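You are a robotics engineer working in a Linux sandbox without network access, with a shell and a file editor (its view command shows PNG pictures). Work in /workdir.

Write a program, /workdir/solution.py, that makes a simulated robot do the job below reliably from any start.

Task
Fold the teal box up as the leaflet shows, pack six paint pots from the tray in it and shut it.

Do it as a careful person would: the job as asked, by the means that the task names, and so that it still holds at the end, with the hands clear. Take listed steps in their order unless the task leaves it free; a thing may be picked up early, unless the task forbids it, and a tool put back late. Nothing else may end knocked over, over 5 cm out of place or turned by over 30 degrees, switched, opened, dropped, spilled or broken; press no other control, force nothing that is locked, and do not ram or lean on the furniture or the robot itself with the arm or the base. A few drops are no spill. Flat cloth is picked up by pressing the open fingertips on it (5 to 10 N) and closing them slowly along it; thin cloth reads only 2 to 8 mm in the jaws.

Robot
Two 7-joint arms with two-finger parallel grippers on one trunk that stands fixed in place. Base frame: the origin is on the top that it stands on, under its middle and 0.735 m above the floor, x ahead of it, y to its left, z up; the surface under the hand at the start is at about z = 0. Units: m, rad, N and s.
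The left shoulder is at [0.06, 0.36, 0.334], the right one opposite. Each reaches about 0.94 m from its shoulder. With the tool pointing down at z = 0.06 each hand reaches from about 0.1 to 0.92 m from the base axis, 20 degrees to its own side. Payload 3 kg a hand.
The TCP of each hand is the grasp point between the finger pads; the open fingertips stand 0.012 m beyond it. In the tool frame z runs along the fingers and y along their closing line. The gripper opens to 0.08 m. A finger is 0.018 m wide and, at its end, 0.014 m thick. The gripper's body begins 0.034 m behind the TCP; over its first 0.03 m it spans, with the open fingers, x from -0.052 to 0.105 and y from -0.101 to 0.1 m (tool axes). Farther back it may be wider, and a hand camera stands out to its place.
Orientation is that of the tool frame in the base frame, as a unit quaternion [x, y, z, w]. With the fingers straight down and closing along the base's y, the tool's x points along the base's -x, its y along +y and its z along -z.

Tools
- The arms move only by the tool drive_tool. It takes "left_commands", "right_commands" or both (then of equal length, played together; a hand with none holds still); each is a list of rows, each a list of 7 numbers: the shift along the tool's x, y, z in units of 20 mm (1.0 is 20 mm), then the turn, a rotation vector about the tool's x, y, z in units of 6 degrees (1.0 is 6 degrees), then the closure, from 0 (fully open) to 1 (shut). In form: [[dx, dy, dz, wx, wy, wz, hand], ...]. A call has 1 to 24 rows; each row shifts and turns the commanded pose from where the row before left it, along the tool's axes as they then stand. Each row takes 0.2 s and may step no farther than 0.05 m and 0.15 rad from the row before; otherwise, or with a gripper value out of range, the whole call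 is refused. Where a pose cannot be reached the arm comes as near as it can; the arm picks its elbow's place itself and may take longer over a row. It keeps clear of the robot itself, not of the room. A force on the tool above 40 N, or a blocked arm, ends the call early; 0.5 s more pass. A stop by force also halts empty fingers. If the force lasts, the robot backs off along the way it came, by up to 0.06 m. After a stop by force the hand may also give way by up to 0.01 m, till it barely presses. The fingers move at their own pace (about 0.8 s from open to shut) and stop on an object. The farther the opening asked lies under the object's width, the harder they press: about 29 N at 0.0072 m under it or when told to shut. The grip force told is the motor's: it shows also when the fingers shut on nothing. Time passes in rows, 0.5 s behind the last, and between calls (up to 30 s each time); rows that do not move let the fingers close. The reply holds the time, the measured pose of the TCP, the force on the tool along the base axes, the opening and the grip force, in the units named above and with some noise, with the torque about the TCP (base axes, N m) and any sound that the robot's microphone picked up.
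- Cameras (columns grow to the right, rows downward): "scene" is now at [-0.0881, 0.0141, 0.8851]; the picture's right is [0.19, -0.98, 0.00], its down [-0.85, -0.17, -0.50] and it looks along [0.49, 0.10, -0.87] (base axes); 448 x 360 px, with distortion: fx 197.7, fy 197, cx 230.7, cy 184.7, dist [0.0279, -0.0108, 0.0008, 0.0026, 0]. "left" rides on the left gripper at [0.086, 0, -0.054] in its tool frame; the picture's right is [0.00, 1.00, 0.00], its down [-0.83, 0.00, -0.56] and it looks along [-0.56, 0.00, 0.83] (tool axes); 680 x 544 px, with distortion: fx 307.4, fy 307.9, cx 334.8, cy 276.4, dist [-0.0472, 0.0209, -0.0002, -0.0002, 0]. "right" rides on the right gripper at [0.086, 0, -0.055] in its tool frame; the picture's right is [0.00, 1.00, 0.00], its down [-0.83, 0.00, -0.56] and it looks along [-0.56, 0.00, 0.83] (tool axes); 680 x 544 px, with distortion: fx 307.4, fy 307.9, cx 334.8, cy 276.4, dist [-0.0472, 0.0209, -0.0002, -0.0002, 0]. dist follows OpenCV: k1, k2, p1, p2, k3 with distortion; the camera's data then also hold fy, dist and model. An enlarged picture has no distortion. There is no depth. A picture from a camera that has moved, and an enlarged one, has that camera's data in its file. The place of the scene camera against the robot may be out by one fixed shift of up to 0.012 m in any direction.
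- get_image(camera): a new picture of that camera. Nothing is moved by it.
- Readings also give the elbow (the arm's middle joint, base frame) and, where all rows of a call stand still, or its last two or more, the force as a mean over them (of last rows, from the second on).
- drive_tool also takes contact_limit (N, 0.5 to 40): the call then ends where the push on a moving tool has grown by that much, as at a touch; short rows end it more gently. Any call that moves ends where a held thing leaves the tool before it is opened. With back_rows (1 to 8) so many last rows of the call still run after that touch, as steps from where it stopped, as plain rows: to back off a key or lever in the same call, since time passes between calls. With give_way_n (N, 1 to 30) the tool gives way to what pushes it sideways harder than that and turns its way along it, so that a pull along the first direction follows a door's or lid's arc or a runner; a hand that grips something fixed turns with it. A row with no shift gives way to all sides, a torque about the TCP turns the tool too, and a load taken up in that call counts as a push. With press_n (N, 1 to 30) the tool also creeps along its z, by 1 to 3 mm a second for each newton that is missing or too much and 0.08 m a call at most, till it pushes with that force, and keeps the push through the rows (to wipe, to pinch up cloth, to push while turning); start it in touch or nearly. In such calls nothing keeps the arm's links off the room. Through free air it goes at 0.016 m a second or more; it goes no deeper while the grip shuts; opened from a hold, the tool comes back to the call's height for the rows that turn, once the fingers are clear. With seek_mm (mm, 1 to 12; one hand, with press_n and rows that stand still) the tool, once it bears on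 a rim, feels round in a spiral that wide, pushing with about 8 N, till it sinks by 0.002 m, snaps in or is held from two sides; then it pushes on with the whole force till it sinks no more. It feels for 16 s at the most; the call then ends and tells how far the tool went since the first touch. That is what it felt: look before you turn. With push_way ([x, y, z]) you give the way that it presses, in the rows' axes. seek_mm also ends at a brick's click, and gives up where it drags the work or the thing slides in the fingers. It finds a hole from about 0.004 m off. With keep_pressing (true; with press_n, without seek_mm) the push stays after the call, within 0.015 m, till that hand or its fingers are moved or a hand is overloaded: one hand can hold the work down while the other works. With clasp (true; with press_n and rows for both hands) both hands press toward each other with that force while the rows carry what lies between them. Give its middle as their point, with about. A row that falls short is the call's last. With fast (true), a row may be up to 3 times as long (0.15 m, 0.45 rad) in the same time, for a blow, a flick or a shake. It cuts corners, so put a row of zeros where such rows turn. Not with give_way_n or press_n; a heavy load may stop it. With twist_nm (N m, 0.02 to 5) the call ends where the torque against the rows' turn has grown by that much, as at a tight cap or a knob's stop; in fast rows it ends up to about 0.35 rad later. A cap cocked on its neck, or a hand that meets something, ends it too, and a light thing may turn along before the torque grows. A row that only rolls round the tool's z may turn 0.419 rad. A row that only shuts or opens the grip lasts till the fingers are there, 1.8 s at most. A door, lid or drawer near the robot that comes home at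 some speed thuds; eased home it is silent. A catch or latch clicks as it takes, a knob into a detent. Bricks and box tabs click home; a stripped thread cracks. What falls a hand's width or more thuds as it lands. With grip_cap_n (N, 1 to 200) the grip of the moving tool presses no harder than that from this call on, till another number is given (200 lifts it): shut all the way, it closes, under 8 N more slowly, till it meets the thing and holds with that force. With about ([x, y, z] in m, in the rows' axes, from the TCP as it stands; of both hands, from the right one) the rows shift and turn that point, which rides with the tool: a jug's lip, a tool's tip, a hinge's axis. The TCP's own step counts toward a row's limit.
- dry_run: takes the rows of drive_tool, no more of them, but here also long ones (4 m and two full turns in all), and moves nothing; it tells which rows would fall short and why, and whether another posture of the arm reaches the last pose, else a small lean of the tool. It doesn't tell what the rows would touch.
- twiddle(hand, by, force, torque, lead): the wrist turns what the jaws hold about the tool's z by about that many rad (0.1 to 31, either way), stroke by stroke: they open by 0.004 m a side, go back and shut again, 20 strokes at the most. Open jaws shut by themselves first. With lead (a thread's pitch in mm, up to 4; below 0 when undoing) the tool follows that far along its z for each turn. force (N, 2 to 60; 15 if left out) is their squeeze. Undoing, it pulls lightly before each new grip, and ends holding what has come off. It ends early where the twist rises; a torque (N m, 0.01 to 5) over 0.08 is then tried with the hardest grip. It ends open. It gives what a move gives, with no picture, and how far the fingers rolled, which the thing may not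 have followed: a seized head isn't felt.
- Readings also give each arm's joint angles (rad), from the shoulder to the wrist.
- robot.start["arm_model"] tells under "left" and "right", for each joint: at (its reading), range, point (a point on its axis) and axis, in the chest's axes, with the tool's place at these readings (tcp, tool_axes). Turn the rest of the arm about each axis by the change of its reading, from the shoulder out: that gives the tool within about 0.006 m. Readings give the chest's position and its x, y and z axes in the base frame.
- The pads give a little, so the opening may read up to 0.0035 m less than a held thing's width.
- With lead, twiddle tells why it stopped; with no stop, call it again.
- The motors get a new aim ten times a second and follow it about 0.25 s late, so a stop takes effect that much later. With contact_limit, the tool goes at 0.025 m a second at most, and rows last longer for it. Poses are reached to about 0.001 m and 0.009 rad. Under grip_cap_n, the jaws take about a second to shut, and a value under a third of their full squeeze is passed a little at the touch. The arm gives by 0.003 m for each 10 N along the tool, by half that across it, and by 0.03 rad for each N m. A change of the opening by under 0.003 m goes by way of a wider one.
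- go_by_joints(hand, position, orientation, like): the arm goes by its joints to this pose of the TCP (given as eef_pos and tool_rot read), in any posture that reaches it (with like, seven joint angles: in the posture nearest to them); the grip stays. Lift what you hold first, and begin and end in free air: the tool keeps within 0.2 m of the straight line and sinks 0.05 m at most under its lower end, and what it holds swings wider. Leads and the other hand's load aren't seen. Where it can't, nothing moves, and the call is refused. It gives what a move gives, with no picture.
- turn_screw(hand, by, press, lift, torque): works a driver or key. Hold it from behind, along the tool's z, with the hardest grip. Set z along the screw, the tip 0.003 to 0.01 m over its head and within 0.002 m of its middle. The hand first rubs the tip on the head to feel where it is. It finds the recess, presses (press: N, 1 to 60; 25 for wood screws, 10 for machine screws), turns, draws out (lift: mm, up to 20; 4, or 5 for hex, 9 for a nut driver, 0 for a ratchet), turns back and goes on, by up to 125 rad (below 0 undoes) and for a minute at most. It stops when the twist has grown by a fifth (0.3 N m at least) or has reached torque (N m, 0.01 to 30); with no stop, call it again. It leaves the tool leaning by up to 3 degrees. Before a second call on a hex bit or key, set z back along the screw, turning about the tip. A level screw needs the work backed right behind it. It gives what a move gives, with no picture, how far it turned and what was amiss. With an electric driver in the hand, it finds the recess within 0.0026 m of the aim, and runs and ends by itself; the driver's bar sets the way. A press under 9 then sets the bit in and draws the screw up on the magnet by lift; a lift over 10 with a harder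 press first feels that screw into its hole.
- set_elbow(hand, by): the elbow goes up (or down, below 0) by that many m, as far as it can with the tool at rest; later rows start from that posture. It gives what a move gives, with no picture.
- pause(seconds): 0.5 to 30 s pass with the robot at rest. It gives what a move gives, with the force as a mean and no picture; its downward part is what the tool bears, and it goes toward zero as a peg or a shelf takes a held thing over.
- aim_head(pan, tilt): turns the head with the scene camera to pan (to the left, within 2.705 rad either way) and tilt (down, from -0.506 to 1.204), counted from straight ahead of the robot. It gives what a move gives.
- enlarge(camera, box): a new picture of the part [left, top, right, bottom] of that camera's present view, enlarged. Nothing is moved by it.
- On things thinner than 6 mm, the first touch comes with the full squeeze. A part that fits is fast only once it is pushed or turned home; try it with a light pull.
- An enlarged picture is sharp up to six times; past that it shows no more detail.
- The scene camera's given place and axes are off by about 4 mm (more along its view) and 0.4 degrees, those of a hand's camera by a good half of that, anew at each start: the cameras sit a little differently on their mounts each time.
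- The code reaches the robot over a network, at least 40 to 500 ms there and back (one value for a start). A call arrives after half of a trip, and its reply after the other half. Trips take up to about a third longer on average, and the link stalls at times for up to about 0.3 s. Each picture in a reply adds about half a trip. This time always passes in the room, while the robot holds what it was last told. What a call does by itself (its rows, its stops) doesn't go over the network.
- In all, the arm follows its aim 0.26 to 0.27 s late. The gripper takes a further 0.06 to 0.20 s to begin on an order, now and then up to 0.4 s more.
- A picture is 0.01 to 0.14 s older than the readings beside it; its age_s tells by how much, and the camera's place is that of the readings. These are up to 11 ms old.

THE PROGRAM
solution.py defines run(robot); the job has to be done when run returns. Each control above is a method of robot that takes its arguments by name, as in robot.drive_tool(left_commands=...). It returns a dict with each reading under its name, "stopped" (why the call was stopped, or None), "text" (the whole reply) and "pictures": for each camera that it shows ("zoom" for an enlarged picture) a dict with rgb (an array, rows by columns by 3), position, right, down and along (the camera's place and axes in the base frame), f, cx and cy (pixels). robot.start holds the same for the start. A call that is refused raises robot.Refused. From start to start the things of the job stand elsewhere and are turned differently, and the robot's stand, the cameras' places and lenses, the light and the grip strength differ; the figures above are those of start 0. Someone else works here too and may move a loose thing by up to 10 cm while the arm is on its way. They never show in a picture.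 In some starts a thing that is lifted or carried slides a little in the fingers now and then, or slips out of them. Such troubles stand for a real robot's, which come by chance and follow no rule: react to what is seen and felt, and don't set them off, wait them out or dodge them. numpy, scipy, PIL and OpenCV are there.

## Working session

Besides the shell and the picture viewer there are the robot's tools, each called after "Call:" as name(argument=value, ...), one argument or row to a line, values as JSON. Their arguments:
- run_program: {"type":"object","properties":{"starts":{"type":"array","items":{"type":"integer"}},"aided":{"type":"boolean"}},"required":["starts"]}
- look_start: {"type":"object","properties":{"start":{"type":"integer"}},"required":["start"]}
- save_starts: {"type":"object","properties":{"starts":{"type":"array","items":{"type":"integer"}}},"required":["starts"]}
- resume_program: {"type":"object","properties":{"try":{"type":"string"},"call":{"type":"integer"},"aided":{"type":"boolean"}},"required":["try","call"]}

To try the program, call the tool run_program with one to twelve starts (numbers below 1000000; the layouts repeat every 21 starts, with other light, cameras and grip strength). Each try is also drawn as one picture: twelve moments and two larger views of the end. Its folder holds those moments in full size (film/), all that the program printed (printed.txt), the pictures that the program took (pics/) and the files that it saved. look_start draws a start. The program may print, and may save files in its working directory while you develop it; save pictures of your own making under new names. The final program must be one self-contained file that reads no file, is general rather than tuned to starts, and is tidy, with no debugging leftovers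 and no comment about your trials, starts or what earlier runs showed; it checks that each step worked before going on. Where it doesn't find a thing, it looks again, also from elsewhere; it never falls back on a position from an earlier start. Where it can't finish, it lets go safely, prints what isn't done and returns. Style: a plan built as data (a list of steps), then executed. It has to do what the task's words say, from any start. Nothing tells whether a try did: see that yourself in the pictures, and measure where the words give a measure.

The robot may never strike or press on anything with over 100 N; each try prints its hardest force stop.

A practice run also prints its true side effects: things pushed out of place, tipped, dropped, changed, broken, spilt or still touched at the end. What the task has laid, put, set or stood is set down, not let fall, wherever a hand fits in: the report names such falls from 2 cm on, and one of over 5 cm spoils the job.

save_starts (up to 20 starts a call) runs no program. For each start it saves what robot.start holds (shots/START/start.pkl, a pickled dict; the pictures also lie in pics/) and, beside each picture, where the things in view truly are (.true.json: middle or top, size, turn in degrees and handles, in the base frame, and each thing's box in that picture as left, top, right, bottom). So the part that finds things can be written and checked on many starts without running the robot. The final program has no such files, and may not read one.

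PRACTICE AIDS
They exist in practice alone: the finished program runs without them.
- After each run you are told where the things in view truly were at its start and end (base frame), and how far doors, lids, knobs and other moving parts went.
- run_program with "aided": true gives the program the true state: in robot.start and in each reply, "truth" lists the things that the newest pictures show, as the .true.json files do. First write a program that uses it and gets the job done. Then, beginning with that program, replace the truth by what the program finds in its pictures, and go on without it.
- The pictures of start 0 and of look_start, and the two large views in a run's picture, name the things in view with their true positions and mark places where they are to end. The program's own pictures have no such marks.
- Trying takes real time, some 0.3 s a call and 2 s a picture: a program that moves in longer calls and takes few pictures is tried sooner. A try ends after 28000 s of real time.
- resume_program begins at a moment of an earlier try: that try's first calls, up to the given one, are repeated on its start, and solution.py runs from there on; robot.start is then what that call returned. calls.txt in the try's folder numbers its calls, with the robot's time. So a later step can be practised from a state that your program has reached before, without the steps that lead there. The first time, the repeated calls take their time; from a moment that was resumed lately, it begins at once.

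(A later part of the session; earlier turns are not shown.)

Call:
run_program(
  starts=[24,25,28,30,31,32,36,38,39,40,21,34],
  aided=true,
)

```text
start 24: the program ran to its end; ended at 1081 s after 686 calls; force stops 1, the hardest at 40 N; side effects: none; picture: runs/075_start24/film.png
truly, at the start (base frame, m): teal box middle [0.079, 0.175, 0.002], turned -81.0 degrees; paint pot middle [0.134, -0.117, 0.018], turned 25.0 degrees; teal box inside top [0.081, 0.176, 0.003], turned -81.0 degrees; paint pot middle [0.202, -0.24, 0.018], turned 9.0 degrees; paint pot middle [0.228, -0.145, 0.018], turned 11.0 degrees; paint pot middle [0.194, -0.084, 0.018], turned 39.0 degrees; paint pot middle [0.262, -0.207, 0.018], turned 23.0 degrees; paint pot middle [0.168, -0.178, 0.018], turned 37.0 degrees; box leaflet middle [0.589, 0.08, 0.133], turned -90.0 degrees; folded blue t-shirt middle [0.326, -0.517, 0.031], turned -89.0 degrees; folded green t-shirt middle [0.329, -0.513, 0.01], turned -91.0 degrees; teal box lid flap middle [0.367, 0.22, 0.002], turned to 0.0 degrees (shut 90.0, open 0.0); teal box right lid wing middle [0.294, 0.109, 0.002], turned to 0.0 degrees (shut 90.0, open 0.0)
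truly, at the end (base frame, m): teal box middle [0.297, 0.195, 0.002], turned -21.0 degrees; paint pot middle [0.134, -0.117, 0.018], turned 25.0 degrees; teal box inside top [0.297, 0.197, 0.003], turned -21.0 degrees; paint pot middle [0.202, -0.24, 0.018], turned 9.0 degrees; paint pot middle [0.228, -0.145, 0.018], turned 11.0 degrees; paint pot middle [0.194, -0.084, 0.018], turned 39.0 degrees; paint pot middle [0.262, -0.207, 0.018], turned 23.0 degrees; paint pot middle [0.168, -0.178, 0.018], turned 37.0 degrees; folded blue t-shirt middle [0.326, -0.517, 0.031], turned -89.0 degrees; folded green t-shirt middle [0.329, -0.513, 0.01], turned -91.0 degrees; teal box lid flap middle [0.404, 0.466, 0.002], turned to 0.2 degrees (shut 90.0, open 0.0); teal box left lid wing middle [0.279, 0.42, 0.002], turned to 0.5 degrees (shut 90.0, open 0.0); teal box lid middle [0.37, 0.38, 0.002], turned to 0.0 degrees (shut 90.0, open 0.0); teal box right lid wing middle [0.446, 0.354, 0.021], turned to 88.4 degrees (shut 90.0, open 0.0); teal box left back ear middle [0.274, 0.298, 0.027], turned to 59.9 degrees (shut 90.0, open 0.0); teal box back wall middle [0.334, 0.29, 0.002], turned to -0.0 degrees (shut 90.0, open 0.0)
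truly, parts that move: teal box lid flap turns from 90 (shut) to 0 (open) degrees: 0 at the start, 0 to 0.3 on the way, 0.2 at the end; teal box right lid wing turns from 90 (shut) to 0 (open) degrees: 0 at the start, 0 to 165.4 on the way, 88.4 at the end; teal box left lid wing turns from 90 (shut) to 0 (open) degrees: 0 at the start, 0 to 0.5 on the way, 0.5 at the end; teal box left back ear turns from 90 (shut) to 0 (open) degrees: 0 at the start, -2.3 to 141.7 on the way, 59.9 at the end; teal box lid turns from 90 (shut) to 0 (open) degrees: 0 at the start, -0.1 to 1.2 on the way, 0 at the end; teal box right back ear turns from 90 (shut) to 0 (open) degrees: 0 at the start, -3 to 141.7 on the way, 59.8 at the end; teal box back wall turns from 90 (shut) to 0 (open) degrees: -0 at the start, -1.6 to 2.3 on the way, -0 at the end; teal box right side turns from 90 (shut) to 0 (open) degrees: -0 at the start, -0.1 to 136.1 on the way, 90.8 at the end
Trying to fold up the left wing: stopped in row 4 (left hand): the arm was blocked (arm near the robot's body); the commanded pose is now the measured one
Trying to fold up the left wing: the box cannot be made out
Trying to fold up the left wing: the box cannot be made out
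Trying to fold up the left wing: the box cannot be made out
Trying to fold up the left wing: the box cannot be made out

start 25: the program ran to its end; ended at 1251 s after 788 calls; force stops 4, the hardest at 40 N; side effects: none; picture: runs/075_start25/film.png
truly, at the start (base frame, m): teal box middle [0.152, 0.168, 0.002], turned -92.0 degrees; paint pot middle [0.098, -0.146, 0.018], turned 74.0 degrees; teal box inside top [0.154, 0.168, 0.003], turned -92.0 degrees; paint pot middle [0.181, -0.094, 0.018], turned 60.0 degrees; paint pot middle [0.249, -0.109, 0.018], turned 72.0 degrees; paint pot middle [0.112, -0.079, 0.018], turned 88.0 degrees; paint pot middle [0.235, -0.176, 0.018], turned 58.0 degrees; paint pot middle [0.166, -0.161, 0.018], turned 86.0 degrees; box leaflet middle [0.62, 0.112, 0.133], turned -97.0 degrees; teal box right lid wing middle [0.351, 0.062, 0.002], turned to 0.0 degrees (shut 90.0, open 0.0); teal box lid flap middle [0.444, 0.158, 0.002], turned to 0.0 degrees (shut 90.0, open 0.0); teal box lid middle [0.352, 0.161, 0.002], turned to 0.0 degrees (shut 90.0, open 0.0); folded blue t-shirt middle [0.325, -0.467, 0.031], turned -89.0 degrees; folded green t-shirt middle [0.328, -0.463, 0.01], turned -91.0 degrees; teal box right back ear middle [0.25, 0.055, 0.002], turned to 0.0 degrees (shut 90.0, open 0.0); teal box back wall middle [0.255, 0.165, 0.002], turned to -0.0 degrees (shut 90.0, open 0.0)
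truly, at the end (base frame, m): teal box middle [0.368, 0.119, 0.002], turned -2.0 degrees; paint pot middle [0.098, -0.146, 0.018], turned 74.0 degrees; teal box inside top [0.368, 0.121, 0.003], turned -2.0 degrees; paint pot middle [0.181, -0.094, 0.018], turned 60.0 degrees; paint pot middle [0.249, -0.109, 0.018], turned 72.0 degrees; paint pot middle [0.112, -0.079, 0.018], turned 88.0 degrees; paint pot middle [0.235, -0.176, 0.018], turned 58.0 degrees; paint pot middle [0.166, -0.161, 0.018], turned 86.0 degrees; folded blue t-shirt middle [0.325, -0.467, 0.031], turned -89.0 degrees; folded green t-shirt middle [0.328, -0.463, 0.01], turned -91.0 degrees; teal box lid flap middle [0.378, 0.402, 0.019], turned to 54.8 degrees (shut 90.0, open 0.0); teal box left lid wing middle [0.295, 0.324, 0.021], turned to 89.1 degrees (shut 90.0, open 0.0); teal box right lid wing middle [0.455, 0.319, 0.021], turned to 88.1 degrees (shut 90.0, open 0.0); teal box lid middle [0.375, 0.318, 0.002], turned to -0.2 degrees (shut 90.0, open 0.0); teal box right back ear middle [0.43, 0.204, 0.026], turned to 60.2 degrees (shut 90.0, open 0.0); teal box back wall middle [0.372, 0.221, 0.002], turned to 0.2 degrees (shut 90.0, open 0.0)
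truly, parts that move: teal box right lid wing turns from 90 (shut) to 0 (open) degrees: 0 at the start, 0 to 165.6 on the way, 88.1 at the end; teal box lid flap turns from 90 (shut) to 0 (open) degrees: 0 at the start, 0 to 108.7 on the way, 54.8 at the end; teal box lid turns from 90 (shut) to 0 (open) degrees: 0 at the start, -0.2 to 1.9 on the way, -0.2 at the end; teal box right back ear turns from 90 (shut) to 0 (open) degrees: 0 at the start, -4.9 to 139.8 on the way, 60.2 at the end; teal box back wall turns from 90 (shut) to 0 (open) degrees: -0 at the start, -2.2 to 2.5 on the way, 0.2 at the end; teal box left lid wing turns from 90 (shut) to 0 (open) degrees: 0 at the start, 0 to 166.4 on the way, 89.1 at the end; teal box left back ear turns from 90 (shut) to 0 (open) degrees: 0 at the start, -1.9 to 172 on the way, 92.4 at the end; teal box left side turns from 90 (shut) to 0 (open) degrees: -0 at the start, -0 to 135.4 on the way, 89.2 at the end
Trying to crease the right back ear: stopped in row 5 (left hand): the force on the tool passed its limit at 40 N (the readings are from after the stop); the commanded pose is now the measured one
Trying to crease the right back ear: the box cannot be made out
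Trying to crease the right back ear: the box cannot be made out
Trying to crease the right back ear: the box cannot be made out
Trying to crease the right back ear: the box cannot be made out

start 28: the program ran to its end; ended at 705 s after 446 calls; force stops 0; side effects: none; picture: runs/075_start28/film.png
truly, at the start (base frame, m): teal box middle [0.135, 0.17, 0.002], turned -85.0 degrees; paint pot middle [0.18, -0.121, 0.018], turned 102.0 degrees; teal box inside top [0.136, 0.17, 0.003], turned -85.0 degrees; paint pot middle [0.12, -0.156, 0.018], turned 130.0 degrees; paint pot middle [0.275, -0.144, 0.018], turned 100.0 degrees; paint pot middle [0.154, -0.215, 0.018], turned 116.0 degrees; paint pot middle [0.24, -0.085, 0.018], turned 114.0 degrees; paint pot middle [0.214, -0.179, 0.018], turned 128.0 degrees; box leaflet middle [0.594, 0.032, 0.133], turned -92.0 degrees; folded blue t-shirt middle [0.326, -0.467, 0.031], turned -89.0 degrees; folded green t-shirt middle [0.328, -0.463, 0.01], turned -91.0 degrees; teal box lid flap middle [0.425, 0.196, 0.002], turned to 0.0 degrees (shut 90.0, open 0.0); teal box right lid wing middle [0.345, 0.089, 0.002], turned to 0.0 degrees (shut 90.0, open 0.0); teal box lid middle [0.333, 0.188, 0.002], turned to 0.0 degrees (shut 90.0, open 0.0); teal box right back ear middle [0.246, 0.07, 0.002], turned to 0.0 degrees (shut 90.0, open 0.0); teal box left lid wing middle [0.327, 0.286, 0.002], turned to 0.0 degrees (shut 90.0, open 0.0)
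truly, at the end (base frame, m): teal box middle [0.353, 0.202, 0.002], turned -2.0 degrees; paint pot middle [0.18, -0.121, 0.018], turned 102.0 degrees; teal box inside top [0.353, 0.204, 0.003], turned -2.0 degrees; paint pot middle [0.12, -0.156, 0.018], turned 130.0 degrees; paint pot middle [0.275, -0.144, 0.018], turned 100.0 degrees; paint pot middle [0.154, -0.215, 0.018], turned 116.0 degrees; paint pot middle [0.24, -0.085, 0.018], turned 114.0 degrees; paint pot middle [0.214, -0.179, 0.018], turned 128.0 degrees; folded blue t-shirt middle [0.326, -0.467, 0.031], turned -89.0 degrees; folded green t-shirt middle [0.328, -0.463, 0.01], turned -91.0 degrees; teal box lid flap middle [0.364, 0.493, 0.002], turned to 0.3 degrees (shut 90.0, open 0.0); teal box lid middle [0.361, 0.401, 0.002], turned to 0.0 degrees (shut 90.0, open 0.0); teal box left lid wing middle [0.262, 0.408, 0.002], turned to 0.2 degrees (shut 90.0, open 0.0); teal box right lid wing middle [0.46, 0.4, 0.002], turned to 0.3 degrees (shut 90.0, open 0.0); teal box left back ear middle [0.29, 0.286, 0.034], turned to 72.4 degrees (shut 90.0, open 0.0); teal box right back ear middle [0.421, 0.281, 0.034], turned to 72.6 degrees (shut 90.0, open 0.0)
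truly, parts that move: teal box lid flap turns from 90 (shut) to 0 (open) degrees: 0 at the start, 0 to 0.3 on the way, 0.3 at the end; teal box right lid wing turns from 90 (shut) to 0 (open) degrees: 0 at the start, 0 to 0.3 on the way, 0.3 at the end; teal box lid turns from 90 (shut) to 0 (open) degrees: 0 at the start, -0.2 to 1.9 on the way, 0 at the end; teal box right back ear turns from 90 (shut) to 0 (open) degrees: 0 at the start, -5.2 to 142.8 on the way, 72.6 at the end; teal box left lid wing turns from 90 (shut) to 0 (open) degrees: 0 at the start, 0 to 0.2 on the way, 0.2 at the end; teal box left back ear turns from 90 (shut) to 0 (open) degrees: 0 at the start, -2.1 to 142.5 on the way, 72.4 at the end; teal box left side turns from 90 (shut) to 0 (open) degrees: -0 at the start, -0 to 135.5 on the way, 72.3 at the end; teal box back wall turns from 90 (shut) to 0 (open) degrees: -0 at the start, -1 to 0.2 on the way, 0.1 at the end
Trying to lift the edge of the inner wall: the inner wall stands at only -0 degrees
Trying to lift the edge of the inner wall: the box cannot be made out
Trying to lift the edge of the inner wall: the box cannot be made out
Trying to lift the edge of the inner wall: the box cannot be made out
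Trying to lift the edge of the inner wall: the box cannot be made out

start 30: the program ran to its end; ended at 1226 s after 728 calls; force stops 1, the hardest at 40 N; side effects: none; picture: runs/075_start30/film.png
truly, at the start (base frame, m): teal box middle [0.116, 0.189, 0.002], turned -60.0 degrees; paint pot middle [0.263, -0.19, 0.018], turned 65.0 degrees; teal box inside top [0.117, 0.19, 0.003], turned -60.0 degrees; paint pot middle [0.199, -0.116, 0.018], turned 67.0 degrees; paint pot middle [0.269, -0.123, 0.018], turned 79.0 degrees; paint pot middle [0.129, -0.11, 0.018], turned 95.0 degrees; paint pot middle [0.193, -0.184, 0.018], turned 93.0 degrees; paint pot middle [0.123, -0.177, 0.018], turned 81.0 degrees; folded blue t-shirt middle [0.326, -0.467, 0.031], turned -89.0 degrees; folded green t-shirt middle [0.328, -0.463, 0.01], turned -91.0 degrees; box leaflet middle [0.642, 0.19, 0.133], turned -98.0 degrees
truly, at the end (base frame, m): teal box middle [0.371, 0.122, 0.002], turned -2.0 degrees; paint pot middle [0.346, 0.16, 0.017], turned 99.0 degrees; teal box inside top [0.371, 0.124, 0.003], turned -2.0 degrees; paint pot middle [0.251, -0.137, 0.018], turned 71.0 degrees; paint pot middle [0.263, -0.19, 0.018], turned 65.0 degrees; paint pot middle [0.129, -0.11, 0.018], turned 95.0 degrees; paint pot middle [0.193, -0.184, 0.018], turned 93.0 degrees; paint pot middle [0.123, -0.177, 0.018], turned 81.0 degrees; teal box lid flap middle [0.382, 0.389, 0.081], turned to 56.7 degrees (shut 90.0, open 0.0); folded blue t-shirt middle [0.326, -0.467, 0.031], turned -89.0 degrees; folded green t-shirt middle [0.328, -0.463, 0.01], turned -91.0 degrees; teal box left lid wing middle [0.3, 0.316, 0.059], turned to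 91.2 degrees (shut 90.0, open 0.0); teal box lid middle [0.379, 0.315, 0.039], turned to -0.8 degrees (shut 90.0, open 0.0); teal box right lid wing middle [0.459, 0.309, 0.059], turned to 88.3 degrees (shut 90.0, open 0.0); teal box back wall middle [0.375, 0.223, 0.01], turned to 18.5 degrees (shut 90.0, open 0.0); teal box left back ear middle [0.318, 0.196, 0.027], turned to 93.3 degrees (shut 90.0, open 0.0)
truly, parts that move: teal box right lid wing turns from 90 (shut) to 0 (open) degrees: 0 at the start, 0 to 163.6 on the way, 88.3 at the end; teal box lid flap turns from 90 (shut) to 0 (open) degrees: 0 at the start, 0 to 111.8 on the way, 56.7 at the end; teal box left lid wing turns from 90 (shut) to 0 (open) degrees: 0 at the start, -0.1 to 168.6 on the way, 91.2 at the end; teal box lid turns from 90 (shut) to 0 (open) degrees: 0 at the start, -0.8 to 1.2 on the way, -0.8 at the end; teal box left back ear turns from 90 (shut) to 0 (open) degrees: 0 at the start, -1.9 to 172 on the way, 93.3 at the end; teal box back wall turns from 90 (shut) to 0 (open) degrees: -0 at the start, -1.6 to 18.5 on the way, 18.5 at the end; teal box right back ear turns from 90 (shut) to 0 (open) degrees: 0 at the start, -2.8 to 172 on the way, 94.1 at the end; teal box right side turns from 90 (shut) to 0 (open) degrees: -0 at the start, -0.1 to 135.9 on the way, 89.1 at the end
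Trying to pack pot 2: a pot is not where it was
Trying to pack pot 2: the box cannot be made out
Trying to pack pot 2: the box cannot be made out
Trying to pack pot 2: the box cannot be made out
Trying to pack pot 2: the box cannot be made out

start 31: the program ran to its end; ended at 1085 s after 685 calls; force stops 2, the hardest at 40 N; side effects: none; picture: runs/075_start31/film.png
truly, at the start (base frame, m): teal box middle [0.054, 0.172, 0.002], turned -59.0 degrees; paint pot middle [0.156, -0.213, 0.018], turned -15.0 degrees; teal box inside top [0.055, 0.173, 0.003], turned -59.0 degrees; paint pot middle [0.149, -0.143, 0.018], turned 13.0 degrees; paint pot middle [0.223, -0.207, 0.018], turned -1.0 degrees; paint pot middle [0.217, -0.137, 0.018], turned -13.0 degrees; paint pot middle [0.143, -0.073, 0.018], turned 1.0 degrees; paint pot middle [0.21, -0.067, 0.018], turned 15.0 degrees; box leaflet middle [0.562, 0.091, 0.133], turned -92.0 degrees; folded blue t-shirt middle [0.275, -0.517, 0.031], turned -89.0 degrees; folded green t-shirt middle [0.278, -0.513, 0.01], turned -91.0 degrees; teal box right lid wing middle [0.278, 0.193, 0.002], turned to 0.0 degrees (shut 90.0, open 0.0); teal box lid flap middle [0.302, 0.324, 0.002], turned to 0.0 degrees (shut 90.0, open 0.0); teal box right back ear middle [0.198, 0.131, 0.002], turned to 0.0 degrees (shut 90.0, open 0.0)
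truly, at the end (base frame, m): teal box middle [0.206, 0.192, 0.002], turned -45.0 degrees; paint pot middle [0.156, -0.213, 0.018], turned -15.0 degrees; teal box inside top [0.207, 0.193, 0.003], turned -45.0 degrees; paint pot middle [0.149, -0.143, 0.018], turned 13.0 degrees; paint pot middle [0.223, -0.207, 0.018], turned -1.0 degrees; paint pot middle [0.217, -0.137, 0.018], turned -13.0 degrees; paint pot middle [0.143, -0.073, 0.018], turned 1.0 degrees; paint pot middle [0.21, -0.067, 0.018], turned 15.0 degrees; folded blue t-shirt middle [0.275, -0.517, 0.031], turned -89.0 degrees; folded green t-shirt middle [0.278, -0.513, 0.01], turned -91.0 degrees; teal box left lid wing middle [0.28, 0.404, 0.009], turned to 23.1 degrees (shut 90.0, open 0.0); teal box lid flap middle [0.412, 0.398, 0.002], turned to 0.3 degrees (shut 90.0, open 0.0); teal box lid middle [0.347, 0.333, 0.002], turned to 0.0 degrees (shut 90.0, open 0.0); teal box right lid wing middle [0.406, 0.278, 0.021], turned to 88.7 degrees (shut 90.0, open 0.0); teal box left back ear middle [0.227, 0.297, 0.027], turned to 56.6 degrees (shut 90.0, open 0.0); teal box back wall middle [0.278, 0.264, 0.002], turned to -0.0 degrees (shut 90.0, open 0.0)
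truly, parts that move: teal box right lid wing turns from 90 (shut) to 0 (open) degrees: 0 at the start, 0 to 166 on the way, 88.7 at the end; teal box lid flap turns from 90 (shut) to 0 (open) degrees: 0 at the start, 0 to 0.3 on the way, 0.3 at the end; teal box right back ear turns from 90 (shut) to 0 (open) degrees: 0 at the start, -3.6 to 143.3 on the way, 59.7 at the end; teal box left lid wing turns from 90 (shut) to 0 (open) degrees: 0 at the start, 0 to 25.1 on the way, 23.1 at the end; teal box lid turns from 90 (shut) to 0 (open) degrees: 0 at the start, -0.1 to 0.6 on the way, 0 at the end; teal box right side turns from 90 (shut) to 0 (open) degrees: -0 at the start, -0.1 to 136.4 on the way, 90.9 at the end; teal box right front ear turns from 90 (shut) to 0 (open) degrees: -0 at the start, -3.6 to 143.1 on the way, 89.6 at the end; teal box back wall turns from 90 (shut) to 0 (open) degrees: -0 at the start, -0.5 to 2.3 on the way, -0 at the end
Trying to fold up the left wing: stopped in row 7 (left hand): the force on the tool passed its limit at 40 N (the readings are from after the stop); the commanded pose is now the measured one
Trying to fold up the left wing: the box cannot be made out
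Trying to fold up the left wing: the box cannot be made out
Trying to fold up the left wing: the box cannot be made out
Trying to fold up the left wing: the box cannot be made out

start 32: the program ran to its end; ended at 1114 s after 552 calls; force stops 1, the hardest at 40 N; side effects: none; picture: runs/075_start32/film.png
truly, at the start (base frame, m): teal box middle [0.196, 0.149, 0.002], turned -61.0 degrees; paint pot middle [0.165, -0.119, 0.018], turned -57.0 degrees; teal box inside top [0.197, 0.15, 0.003], turned -61.0 degrees; paint pot middle [0.257, -0.151, 0.018], turned -55.0 degrees; paint pot middle [0.101, -0.149, 0.018], turned -85.0 degrees; paint pot middle [0.13, -0.21, 0.018], turned -71.0 degrees; paint pot middle [0.193, -0.181, 0.018], turned -83.0 degrees; paint pot middle [0.228, -0.09, 0.018], turned -69.0 degrees; box leaflet middle [0.641, 0.166, 0.133], turned -101.0 degrees; folded blue t-shirt middle [0.326, -0.467, 0.031], turned -89.0 degrees; folded green t-shirt middle [0.328, -0.463, 0.01], turned -91.0 degrees; teal box right lid wing middle [0.421, 0.161, 0.002], turned to 0.0 degrees (shut 90.0, open 0.0); teal box right back ear middle [0.338, 0.103, 0.002], turned to 0.0 degrees (shut 90.0, open 0.0); teal box lid flap middle [0.451, 0.291, 0.002], turned to 0.0 degrees (shut 90.0, open 0.0); teal box lid middle [0.37, 0.246, 0.002], turned to 0.0 degrees (shut 90.0, open 0.0); teal box right side middle [0.249, 0.054, 0.002], turned to -0.0 degrees (shut 90.0, open 0.0)
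truly, at the end (base frame, m): teal box middle [0.353, 0.161, 0.002], turned -2.0 degrees; paint pot middle [0.165, -0.119, 0.018], turned -57.0 degrees; teal box inside top [0.353, 0.163, 0.003], turned -2.0 degrees; paint pot middle [0.257, -0.151, 0.018], turned -55.0 degrees; paint pot middle [0.101, -0.149, 0.018], turned -85.0 degrees; paint pot middle [0.13, -0.21, 0.018], turned -71.0 degrees; paint pot middle [0.193, -0.181, 0.018], turned -83.0 degrees; paint pot middle [0.228, -0.09, 0.018], turned -69.0 degrees; folded blue t-shirt middle [0.326, -0.467, 0.031], turned -89.0 degrees; folded green t-shirt middle [0.328, -0.463, 0.01], turned -91.0 degrees; teal box lid flap middle [0.361, 0.453, 0.002], turned to 0.2 degrees (shut 90.0, open 0.0); teal box lid middle [0.358, 0.36, 0.002], turned to 0.1 degrees (shut 90.0, open 0.0); teal box left lid wing middle [0.26, 0.366, 0.002], turned to 0.3 degrees (shut 90.0, open 0.0); teal box right lid wing middle [0.457, 0.361, 0.002], turned to 0.8 degrees (shut 90.0, open 0.0); teal box left back ear middle [0.291, 0.251, 0.031], turned to 58.5 degrees (shut 90.0, open 0.0); teal box right back ear middle [0.42, 0.247, 0.031], turned to 59.4 degrees (shut 90.0, open 0.0)
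truly, parts that move: teal box right lid wing turns from 90 (shut) to 0 (open) degrees: 0 at the start, 0 to 0.8 on the way, 0.8 at the end; teal box right back ear turns from 90 (shut) to 0 (open) degrees: 0 at the start, -6 to 142.8 on the way, 59.4 at the end; teal box lid flap turns from 90 (shut) to 0 (open) degrees: 0 at the start, 0 to 0.3 on the way, 0.2 at the end; teal box lid turns from 90 (shut) to 0 (open) degrees: 0 at the start, -0.2 to 2.9 on the way, 0.1 at the end; teal box right side turns from 90 (shut) to 0 (open) degrees: -0 at the start, -0 to 137.6 on the way, 79.5 at the end; teal box left lid wing turns from 90 (shut) to 0 (open) degrees: 0 at the start, 0 to 0.3 on the way, 0.3 at the end; teal box left back ear turns from 90 (shut) to 0 (open) degrees: 0 at the start, -1 to 142.3 on the way, 58.5 at the end; teal box back wall turns from 90 (shut) to 0 (open) degrees: -0 at the start, -2.6 to 1.5 on the way, -0.2 at the end
Trying to roll the inner wall over the ears and click its tabs in: the tabs did not click into their slots
Trying to roll the inner wall over the ears and click its tabs in: the box cannot be made out
Trying to roll the inner wall over the ears and click its tabs in: the box cannot be made out
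Trying to roll the inner wall over the ears and click its tabs in: the box cannot be made out
Trying to roll the inner wall over the ears and click its tabs in: the box cannot be made out

start 36: the program ran to its end; ended at 701 s after 450 calls; force stops 1, the hardest at 40 N; side effects: none; picture: runs/075_start36/film.png
truly, at the start (base frame, m): teal box middle [0.185, 0.111, 0.002], turned -89.0 degrees; paint pot middle [0.141, -0.125, 0.018], turned 67.0 degrees; teal box inside top [0.186, 0.111, 0.003], turned -89.0 degrees; paint pot middle [0.071, -0.119, 0.018], turned 95.0 degrees; paint pot middle [0.204, -0.199, 0.018], turned 65.0 degrees; paint pot middle [0.211, -0.132, 0.018], turned 79.0 degrees; paint pot middle [0.065, -0.187, 0.018], turned 81.0 degrees; paint pot middle [0.135, -0.193, 0.018], turned 93.0 degrees; folded blue t-shirt middle [0.326, -0.517, 0.031], turned -89.0 degrees; box leaflet middle [0.64, 0.09, 0.133], turned -87.0 degrees; folded green t-shirt middle [0.329, -0.513, 0.01], turned -91.0 degrees; teal box right lid wing middle [0.388, 0.015, 0.002], turned to 0.0 degrees (shut 90.0, open 0.0); teal box lid flap middle [0.476, 0.115, 0.002], turned to 0.0 degrees (shut 90.0, open 0.0); teal box lid middle [0.384, 0.113, 0.002], turned to 0.0 degrees (shut 90.0, open 0.0); teal box right back ear middle [0.288, 0.003, 0.002], turned to 0.0 degrees (shut 90.0, open 0.0); teal box back wall middle [0.287, 0.112, 0.002], turned to -0.0 degrees (shut 90.0, open 0.0)
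truly, at the end (base frame, m): teal box middle [0.349, 0.201, 0.002], turned -2.0 degrees; paint pot middle [0.141, -0.125, 0.018], turned 67.0 degrees; teal box inside top [0.349, 0.203, 0.003], turned -2.0 degrees; paint pot middle [0.071, -0.119, 0.018], turned 95.0 degrees; paint pot middle [0.204, -0.199, 0.018], turned 65.0 degrees; paint pot middle [0.211, -0.132, 0.018], turned 79.0 degrees; paint pot middle [0.065, -0.187, 0.018], turned 81.0 degrees; paint pot middle [0.135, -0.193, 0.018], turned 93.0 degrees; folded blue t-shirt middle [0.326, -0.517, 0.031], turned -89.0 degrees; folded green t-shirt middle [0.329, -0.513, 0.01], turned -91.0 degrees; teal box lid flap middle [0.359, 0.492, 0.002], turned to 0.3 degrees (shut 90.0, open 0.0); teal box lid middle [0.356, 0.4, 0.002], turned to -0.0 degrees (shut 90.0, open 0.0); teal box right lid wing middle [0.455, 0.4, 0.002], turned to 0.3 degrees (shut 90.0, open 0.0); teal box left lid wing middle [0.257, 0.407, 0.002], turned to 0.3 degrees (shut 90.0, open 0.0); teal box right back ear middle [0.418, 0.281, 0.034], turned to 71.8 degrees (shut 90.0, open 0.0); teal box left back ear middle [0.286, 0.285, 0.034], turned to 72.2 degrees (shut 90.0, open 0.0)
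truly, parts that move: teal box right lid wing turns from 90 (shut) to 0 (open) degrees: 0 at the start, 0 to 0.3 on the way, 0.3 at the end; teal box lid flap turns from 90 (shut) to 0 (open) degrees: 0 at the start, 0 to 0.3 on the way, 0.3 at the end; teal box lid turns from 90 (shut) to 0 (open) degrees: 0 at the start, -0.2 to 1.3 on the way, -0 at the end; teal box right back ear turns from 90 (shut) to 0 (open) degrees: 0 at the start, -3.3 to 140.3 on the way, 71.8 at the end; teal box back wall turns from 90 (shut) to 0 (open) degrees: -0 at the start, -0.4 to 0.2 on the way, 0 at the end; teal box left lid wing turns from 90 (shut) to 0 (open) degrees: 0 at the start, 0 to 0.3 on the way, 0.3 at the end; teal box left back ear turns from 90 (shut) to 0 (open) degrees: 0 at the start, -2.3 to 141.7 on the way, 72.2 at the end; teal box right side turns from 90 (shut) to 0 (open) degrees: -0 at the start, -0 to 136.2 on the way, 72.8 at the end
Trying to lift the edge of the inner wall: the inner wall stands at only 2 degrees
Trying to lift the edge of the inner wall: the box cannot be made out
Trying to lift the edge of the inner wall: the box cannot be made out
Trying to lift the edge of the inner wall: the box cannot be made out
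Trying to lift the edge of the inner wall: the box cannot be made out

start 38: the program ran to its end; ended at 1166 s after 688 calls; force stops 0; side effects: none; picture: runs/075_start38/film.png
truly, at the start (base frame, m): teal box middle [0.163, 0.136, 0.002], turned -83.0 degrees; paint pot middle [0.158, -0.183, 0.018], turned -159.0 degrees; teal box inside top [0.165, 0.136, 0.003], turned -83.0 degrees; paint pot middle [0.167, -0.085, 0.018], turned -161.0 degrees; paint pot middle [0.255, -0.195, 0.018], turned -145.0 degrees; paint pot middle [0.202, -0.237, 0.018], turned -131.0 degrees; paint pot middle [0.114, -0.128, 0.018], turned -147.0 degrees; paint pot middle [0.211, -0.14, 0.018], turned -133.0 degrees; box leaflet middle [0.609, 0.17, 0.133], turned -83.0 degrees; folded blue t-shirt middle [0.326, -0.467, 0.031], turned -89.0 degrees; folded green t-shirt middle [0.328, -0.463, 0.01], turned -91.0 degrees; teal box right lid wing middle [0.376, 0.061, 0.002], turned to 0.0 degrees (shut 90.0, open 0.0); teal box lid flap middle [0.453, 0.17, 0.002], turned to 0.0 degrees (shut 90.0, open 0.0); teal box lid middle [0.361, 0.159, 0.002], turned to 0.0 degrees (shut 90.0, open 0.0); teal box right back ear middle [0.277, 0.039, 0.002], turned to 0.0 degrees (shut 90.0, open 0.0)
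truly, at the end (base frame, m): teal box middle [0.217, 0.096, 0.002], turned -41.0 degrees; paint pot middle [0.158, -0.183, 0.018], turned -159.0 degrees; teal box inside top [0.219, 0.097, 0.003], turned -41.0 degrees; paint pot middle [0.167, -0.085, 0.018], turned -161.0 degrees; paint pot middle [0.255, -0.195, 0.018], turned -145.0 degrees; paint pot middle [0.202, -0.237, 0.018], turned -131.0 degrees; paint pot middle [0.114, -0.128, 0.018], turned -147.0 degrees; paint pot middle [0.211, -0.14, 0.018], turned -133.0 degrees; folded blue t-shirt middle [0.326, -0.467, 0.031], turned -89.0 degrees; folded green t-shirt middle [0.328, -0.463, 0.01], turned -91.0 degrees; teal box left lid wing middle [0.29, 0.301, 0.021], turned to 88.8 degrees (shut 90.0, open 0.0); teal box lid flap middle [0.409, 0.316, 0.004], turned to 6.1 degrees (shut 90.0, open 0.0); teal box lid middle [0.348, 0.246, 0.002], turned to 0.0 degrees (shut 90.0, open 0.0); teal box right lid wing middle [0.411, 0.196, 0.021], turned to 88.2 degrees (shut 90.0, open 0.0); teal box left back ear middle [0.23, 0.203, 0.028], turned to 56.2 degrees (shut 90.0, open 0.0)
truly, parts that move: teal box right lid wing turns from 90 (shut) to 0 (open) degrees: 0 at the start, 0 to 164.4 on the way, 88.2 at the end; teal box lid flap turns from 90 (shut) to 0 (open) degrees: 0 at the start, 0 to 6.1 on the way, 6.1 at the end; teal box lid turns from 90 (shut) to 0 (open) degrees: 0 at the start, -0.1 to 1.4 on the way, 0 at the end; teal box right back ear turns from 90 (shut) to 0 (open) degrees: 0 at the start, -2.4 to 142.2 on the way, 56.7 at the end; teal box left lid wing turns from 90 (shut) to 0 (open) degrees: 0 at the start, 0 to 165.1 on the way, 88.8 at the end; teal box left back ear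 turns from 90 (shut) to 0 (open) degrees: 0 at the start, -3.9 to 142.1 on the way, 56.2 at the end; teal box back wall turns from 90 (shut) to 0 (open) degrees: -0 at the start, -1.9 to 2.7 on the way, -0 at the end; teal box right side turns from 90 (shut) to 0 (open) degrees: -0 at the start, -0.1 to 135.7 on the way, 88.7 at the end
Trying to fold up the flap: the lid flap stands at only 6 degrees
Trying to fold up the flap: the box cannot be made out
Trying to fold up the flap: the box cannot be made out
Trying to fold up the flap: the box cannot be made out
Trying to fold up the flap: the box cannot be made out

start 39: the program ran to its end; ended at 1032 s after 587 calls; force stops 3, the hardest at 40 N; side effects: none; picture: runs/075_start39/film.png
truly, at the start (base frame, m): teal box middle [0.185, 0.139, 0.002], turned -111.0 degrees; paint pot middle [0.181, -0.073, 0.018], turned -22.0 degrees; teal box inside top [0.187, 0.138, 0.003], turned -111.0 degrees; paint pot middle [0.159, -0.14, 0.018], turned -10.0 degrees; paint pot middle [0.203, -0.227, 0.018], turned -24.0 degrees; paint pot middle [0.245, -0.094, 0.018], turned -8.0 degrees; paint pot middle [0.224, -0.161, 0.018], turned -36.0 degrees; paint pot middle [0.138, -0.207, 0.018], turned -38.0 degrees; box leaflet middle [0.618, 0.124, 0.133], turned -85.0 degrees; teal box lid flap middle [0.458, 0.035, 0.002], turned to 0.0 degrees (shut 90.0, open 0.0); teal box left lid wing middle [0.41, 0.16, 0.002], turned to 0.0 degrees (shut 90.0, open 0.0); teal box lid middle [0.372, 0.068, 0.002], turned to 0.0 degrees (shut 90.0, open 0.0); teal box right lid wing middle [0.339, -0.025, 0.002], turned to 0.0 degrees (shut 90.0, open 0.0); teal box back wall middle [0.281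, 0.103, 0.002], turned to -0.0 degrees (shut 90.0, open 0.0); teal box left back ear middle [0.319, 0.205, 0.002], turned to 0.0 degrees (shut 90.0, open 0.0); folded blue t-shirt middle [0.325, -0.517, 0.031], turned -89.0 degrees
truly, at the end (base frame, m): teal box middle [0.225, 0.103, 0.002], turned -42.0 degrees; paint pot middle [0.181, -0.073, 0.018], turned -22.0 degrees; teal box inside top [0.226, 0.104, 0.003], turned -42.0 degrees; paint pot middle [0.159, -0.14, 0.018], turned -10.0 degrees; paint pot middle [0.203, -0.227, 0.018], turned -24.0 degrees; paint pot middle [0.245, -0.094, 0.018], turned -8.0 degrees; paint pot middle [0.224, -0.161, 0.018], turned -36.0 degrees; paint pot middle [0.138, -0.207, 0.018], turned -38.0 degrees; folded blue t-shirt middle [0.325, -0.517, 0.031], turned -89.0 degrees; folded green t-shirt middle [0.328, -0.513, 0.01], turned -91.0 degrees; teal box lid flap middle [0.419, 0.32, 0.002], turned to 0.2 degrees (shut 90.0, open 0.0); teal box left lid wing middle [0.286, 0.319, 0.002], turned to 0.4 degrees (shut 90.0, open 0.0); teal box lid middle [0.357, 0.251, 0.002], turned to 0.0 degrees (shut 90.0, open 0.0); teal box left back ear middle [0.24, 0.208, 0.026], turned to 56.8 degrees (shut 90.0, open 0.0); teal box right lid wing middle [0.433, 0.188, 0.002], turned to 0.3 degrees (shut 90.0, open 0.0)
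truly, parts that move: teal box lid flap turns from 90 (shut) to 0 (open) degrees: 0 at the start, 0 to 0.3 on the way, 0.2 at the end; teal box left lid wing turns from 90 (shut) to 0 (open) degrees: 0 at the start, 0 to 0.5 on the way, 0.4 at the end; teal box lid turns from 90 (shut) to 0 (open) degrees: 0 at the start, -0.1 to 0.6 on the way, 0 at the end; teal box right lid wing turns from 90 (shut) to 0 (open) degrees: 0 at the start, 0 to 0.6 on the way, 0.3 at the end; teal box back wall turns from 90 (shut) to 0 (open) degrees: -0 at the start, -0.8 to 2.3 on the way, -0 at the end; teal box left back ear turns from 90 (shut) to 0 (open) degrees: 0 at the start, -0.9 to 142.6 on the way, 56.8 at the end; teal box left side turns from 90 (shut) to 0 (open) degrees: -0 at the start, -0 to 136.8 on the way, 91.4 at the end; teal box left front ear turns from 90 (shut) to 0 (open) degrees: -0 at the start, -4.4 to 142.7 on the way, 89.6 at the end
Trying to fold up the right wing: stopped in row 4 (right hand): the force on the tool passed its limit at 40 N (the readings are from after the stop); the commanded pose is now the measured one
Trying to fold up the right wing: the box cannot be made out
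Trying to fold up the right wing: the box cannot be made out
Trying to fold up the right wing: the box cannot be made out
Trying to fold up the right wing: the box cannot be made out

start 40: the program ran to its end; ended at 1256 s after 872 calls; force stops 0; side effects: none; picture: runs/075_start40/film.png
truly, at the start (base frame, m): teal box middle [0.174, 0.186, 0.002], turned -105.0 degrees; paint pot middle [0.187, -0.062, 0.018], turned 51.0 degrees; teal box inside top [0.176, 0.186, 0.003], turned -105.0 degrees; paint pot middle [0.181, -0.159, 0.018], turned 49.0 degrees; paint pot middle [0.227, -0.212, 0.018], turned 21.0 degrees; paint pot middle [0.135, -0.106, 0.018], turned 37.0 degrees; paint pot middle [0.279, -0.168, 0.018], turned 35.0 degrees; paint pot middle [0.233, -0.115, 0.018], turned 23.0 degrees; box leaflet middle [0.649, 0.111, 0.133], turned -97.0 degrees; teal box lid flap middle [0.456, 0.109, 0.002], turned to 0.0 degrees (shut 90.0, open 0.0); teal box lid middle [0.367, 0.133, 0.002], turned to 0.0 degrees (shut 90.0, open 0.0); teal box left lid wing middle [0.396, 0.228, 0.002], turned to 0.0 degrees (shut 90.0, open 0.0); teal box right lid wing middle [0.343, 0.037, 0.002], turned to 0.0 degrees (shut 90.0, open 0.0); folded blue t-shirt middle [0.325, -0.467, 0.031], turned -89.0 degrees; folded green t-shirt middle [0.328, -0.463, 0.01], turned -91.0 degrees; teal box back wall middle [0.273, 0.159, 0.002], turned to -0.0 degrees (shut 90.0, open 0.0)
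truly, at the end (base frame, m): teal box middle [0.37, 0.122, 0.002], turned -1.0 degrees; folded blue t-shirt middle [0.325, -0.467, 0.031], turned -89.0 degrees; folded green t-shirt middle [0.328, -0.463, 0.01], turned -91.0 degrees; teal box back wall middle [0.372, 0.2, 0.027], turned to 87.5 degrees (shut 90.0, open 0.0); teal box right back ear middle [0.427, 0.195, 0.027], turned to 89.5 degrees (shut 90.0, open 0.0)
truly, parts that move: teal box lid flap turns from 90 (shut) to 0 (open) degrees: 0 at the start, 0 to 115.5 on the way, 87.2 at the end; teal box lid turns from 90 (shut) to 0 (open) degrees: 0 at the start, -0.8 to 92.5 on the way, 92.5 at the end; teal box left lid wing turns from 90 (shut) to 0 (open) degrees: 0 at the start, -0.1 to 167.1 on the way, 88.7 at the end; teal box right lid wing turns from 90 (shut) to 0 (open) degrees: 0 at the start, 0 to 164.7 on the way, 88 at the end; teal box back wall turns from 90 (shut) to 0 (open) degrees: -0 at the start, -0.5 to 87.5 on the way, 87.5 at the end; teal box left back ear turns from 90 (shut) to 0 (open) degrees: 0 at the start, -2.9 to 172 on the way, 89.5 at the end; teal box left side turns from 90 (shut) to 0 (open) degrees: -0 at the start, -0 to 136 on the way, 89.3 at the end; teal box left front ear turns from 90 (shut) to 0 (open) degrees: -0 at the start, -2.9 to 142.8 on the way, 89.6 at the end

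start 21: the program ran to its end; ended at 1022 s after 640 calls; force stops 0; side effects: none; picture: runs/075_start21/film.png
truly, at the start (base frame, m): teal box middle [0.14, 0.191, 0.002], turned -61.0 degrees; paint pot middle [0.276, -0.192, 0.018], turned -148.0 degrees; teal box inside top [0.142, 0.192, 0.003], turned -61.0 degrees; paint pot middle [0.221, -0.232, 0.018], turned -134.0 degrees; paint pot middle [0.18, -0.175, 0.018], turned -162.0 degrees; paint pot middle [0.195, -0.079, 0.018], turned -164.0 degrees; paint pot middle [0.139, -0.119, 0.018], turned -150.0 degrees; paint pot middle [0.236, -0.136, 0.018], turned -136.0 degrees; box leaflet middle [0.599, 0.201, 0.133], turned -91.0 degrees; folded blue t-shirt middle [0.326, -0.517, 0.031], turned -89.0 degrees; folded green t-shirt middle [0.329, -0.513, 0.01], turned -91.0 degrees; tray middle [0.208, -0.155, 0.005], turned -144.0 degrees; teal box right lid wing middle [0.365, 0.201, 0.002], turned to 0.0 degrees (shut 90.0, open 0.0); teal box lid flap middle [0.396, 0.331, 0.002], turned to 0.0 degrees (shut 90.0, open 0.0); teal box right back ear middle [0.282, 0.144, 0.002], turned to 0.0 degrees (shut 90.0, open 0.0); teal box lid middle [0.315, 0.286, 0.002], turned to 0.0 degrees (shut 90.0, open 0.0)
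truly, at the end (base frame, m): teal box middle [0.193, 0.107, 0.002], turned -55.0 degrees; paint pot middle [0.276, -0.192, 0.018], turned -148.0 degrees; teal box inside top [0.195, 0.108, 0.003], turned -55.0 degrees; paint pot middle [0.221, -0.232, 0.018], turned -134.0 degrees; paint pot middle [0.18, -0.175, 0.018], turned -162.0 degrees; paint pot middle [0.195, -0.079, 0.018], turned -164.0 degrees; paint pot middle [0.139, -0.119, 0.018], turned -150.0 degrees; paint pot middle [0.236, -0.136, 0.018], turned -136.0 degrees; folded blue t-shirt middle [0.326, -0.517, 0.031], turned -89.0 degrees; folded green t-shirt middle [0.329, -0.513, 0.01], turned -91.0 degrees; teal box left lid wing middle [0.303, 0.304, 0.005], turned to 10.2 degrees (shut 90.0, open 0.0); teal box lid flap middle [0.433, 0.275, 0.002], turned to 0.4 degrees (shut 90.0, open 0.0); teal box lid middle [0.357, 0.222, 0.002], turned to 0.1 degrees (shut 90.0, open 0.0); teal box left back ear middle [0.232, 0.208, 0.028], turned to 56.3 degrees (shut 90.0, open 0.0); box leaflet middle [0.599, 0.201, 0.133], turned -91.0 degrees; teal box right lid wing middle [0.405, 0.158, 0.021], turned to 88.9 degrees (shut 90.0, open 0.0)
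truly, parts that move: teal box right lid wing turns from 90 (shut) to 0 (open) degrees: 0 at the start, -0.1 to 166.3 on the way, 88.9 at the end; teal box lid flap turns from 90 (shut) to 0 (open) degrees: 0 at the start, 0 to 0.4 on the way, 0.4 at the end; teal box right back ear turns from 90 (shut) to 0 (open) degrees: 0 at the start, -3.6 to 142.1 on the way, 56.4 at the end; teal box lid turns from 90 (shut) to 0 (open) degrees: 0 at the start, -0.1 to 0.5 on the way, 0.1 at the end; teal box left lid wing turns from 90 (shut) to 0 (open) degrees: 0 at the start, -0.1 to 10.2 on the way, 10.2 at the end; teal box left back ear turns from 90 (shut) to 0 (open) degrees: 0 at the start, -3.6 to 142.1 on the way, 56.3 at the end; teal box back wall turns from 90 (shut) to 0 (open) degrees: -0 at the start, -1.1 to 2 on the way, -0.1 at the end; teal box right side turns from 90 (shut) to 0 (open) degrees: -0 at the start, -0 to 136.4 on the way, 89.5 at the end
Trying to fold up the left wing: the left lid wing stands at only 10 degrees
Trying to fold up the left wing: the box cannot be made out
Trying to fold up the left wing: the box cannot be made out
Trying to fold up the left wing: the box cannot be made out
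Trying to fold up the left wing: the box cannot be made out

start 34: the program ran to its end; ended at 1425 s after 925 calls; force stops 4, the hardest at 40 N; side effects: none; picture: runs/075_start34/film.png
truly, at the start (base frame, m): teal box middle [0.054, 0.179, 0.002], turned -91.0 degrees; paint pot middle [0.248, -0.069, 0.018], turned 99.0 degrees; teal box inside top [0.056, 0.179, 0.003], turned -91.0 degrees; paint pot middle [0.181, -0.087, 0.018], turned 87.0 degrees; paint pot middle [0.132, -0.171, 0.018], turned 101.0 degrees; paint pot middle [0.199, -0.153, 0.018], turned 113.0 degrees; paint pot middle [0.113, -0.106, 0.018], turned 115.0 degrees; paint pot middle [0.267, -0.134, 0.018], turned 85.0 degrees; box leaflet middle [0.54, 0.057, 0.133], turned -97.0 degrees; teal box lid flap middle [0.346, 0.172, 0.002], turned to 0.0 degrees (shut 90.0, open 0.0); teal box lid middle [0.254, 0.174, 0.002], turned to 0.0 degrees (shut 90.0, open 0.0); teal box left lid wing middle [0.259, 0.273, 0.002], turned to 0.0 degrees (shut 90.0, open 0.0); folded blue t-shirt middle [0.275, -0.517, 0.031], turned -89.0 degrees; teal box right lid wing middle [0.255, 0.075, 0.002], turned to 0.0 degrees (shut 90.0, open 0.0); folded green t-shirt middle [0.278, -0.513, 0.01], turned -91.0 degrees
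truly, at the end (base frame, m): teal box middle [0.337, 0.124, 0.002], turned -5.0 degrees; paint pot middle [0.248, -0.069, 0.018], turned 99.0 degrees; teal box inside top [0.337, 0.126, 0.003], turned -5.0 degrees; paint pot middle [0.181, -0.087, 0.018], turned 87.0 degrees; paint pot middle [0.132, -0.171, 0.018], turned 101.0 degrees; paint pot middle [0.199, -0.153, 0.018], turned 113.0 degrees; paint pot middle [0.113, -0.106, 0.018], turned 115.0 degrees; paint pot middle [0.267, -0.134, 0.018], turned 85.0 degrees; folded blue t-shirt middle [0.275, -0.517, 0.031], turned -89.0 degrees; teal box lid flap middle [0.364, 0.405, 0.019], turned to 57.2 degrees (shut 90.0, open 0.0); folded green t-shirt middle [0.278, -0.513, 0.01], turned -91.0 degrees; teal box left lid wing middle [0.277, 0.333, 0.021], turned to 88.8 degrees (shut 90.0, open 0.0); teal box right lid wing middle [0.436, 0.318, 0.021], turned to 89.1 degrees (shut 90.0, open 0.0); teal box lid middle [0.356, 0.323, 0.002], turned to -0.1 degrees (shut 90.0, open 0.0); teal box right back ear middle [0.405, 0.207, 0.027], turned to 57.0 degrees (shut 90.0, open 0.0); teal box back wall middle [0.347, 0.226, 0.002], turned to 0.1 degrees (shut 90.0, open 0.0)
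truly, parts that move: teal box lid flap turns from 90 (shut) to 0 (open) degrees: 0 at the start, 0 to 113.4 on the way, 57.2 at the end; teal box lid turns from 90 (shut) to 0 (open) degrees: 0 at the start, -0.2 to 2.3 on the way, -0.1 at the end; teal box left lid wing turns from 90 (shut) to 0 (open) degrees: 0 at the start, 0 to 165.6 on the way, 88.8 at the end; teal box right lid wing turns from 90 (shut) to 0 (open) degrees: 0 at the start, 0 to 166.7 on the way, 89.1 at the end; teal box left back ear turns from 90 (shut) to 0 (open) degrees: 0 at the start, -1 to 172 on the way, 93.6 at the end; teal box right back ear turns from 90 (shut) to 0 (open) degrees: 0 at the start, -4 to 144.1 on the way, 57 at the end; teal box back wall turns from 90 (shut) to 0 (open) degrees: -0 at the start, -3 to 2.4 on the way, 0.1 at the end; teal box right side turns from 90 (shut) to 0 (open) degrees: -0 at the start, -0 to 136.6 on the way, 91.2 at the end
Trying to crease the right back ear: the arms reach it nowhere
Trying to crease the right back ear: the box cannot be made out
Trying to crease the right back ear: the box cannot be made out
Trying to crease the right back ear: the box cannot be made out
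Trying to crease the right back ear: the box cannot be made out
```

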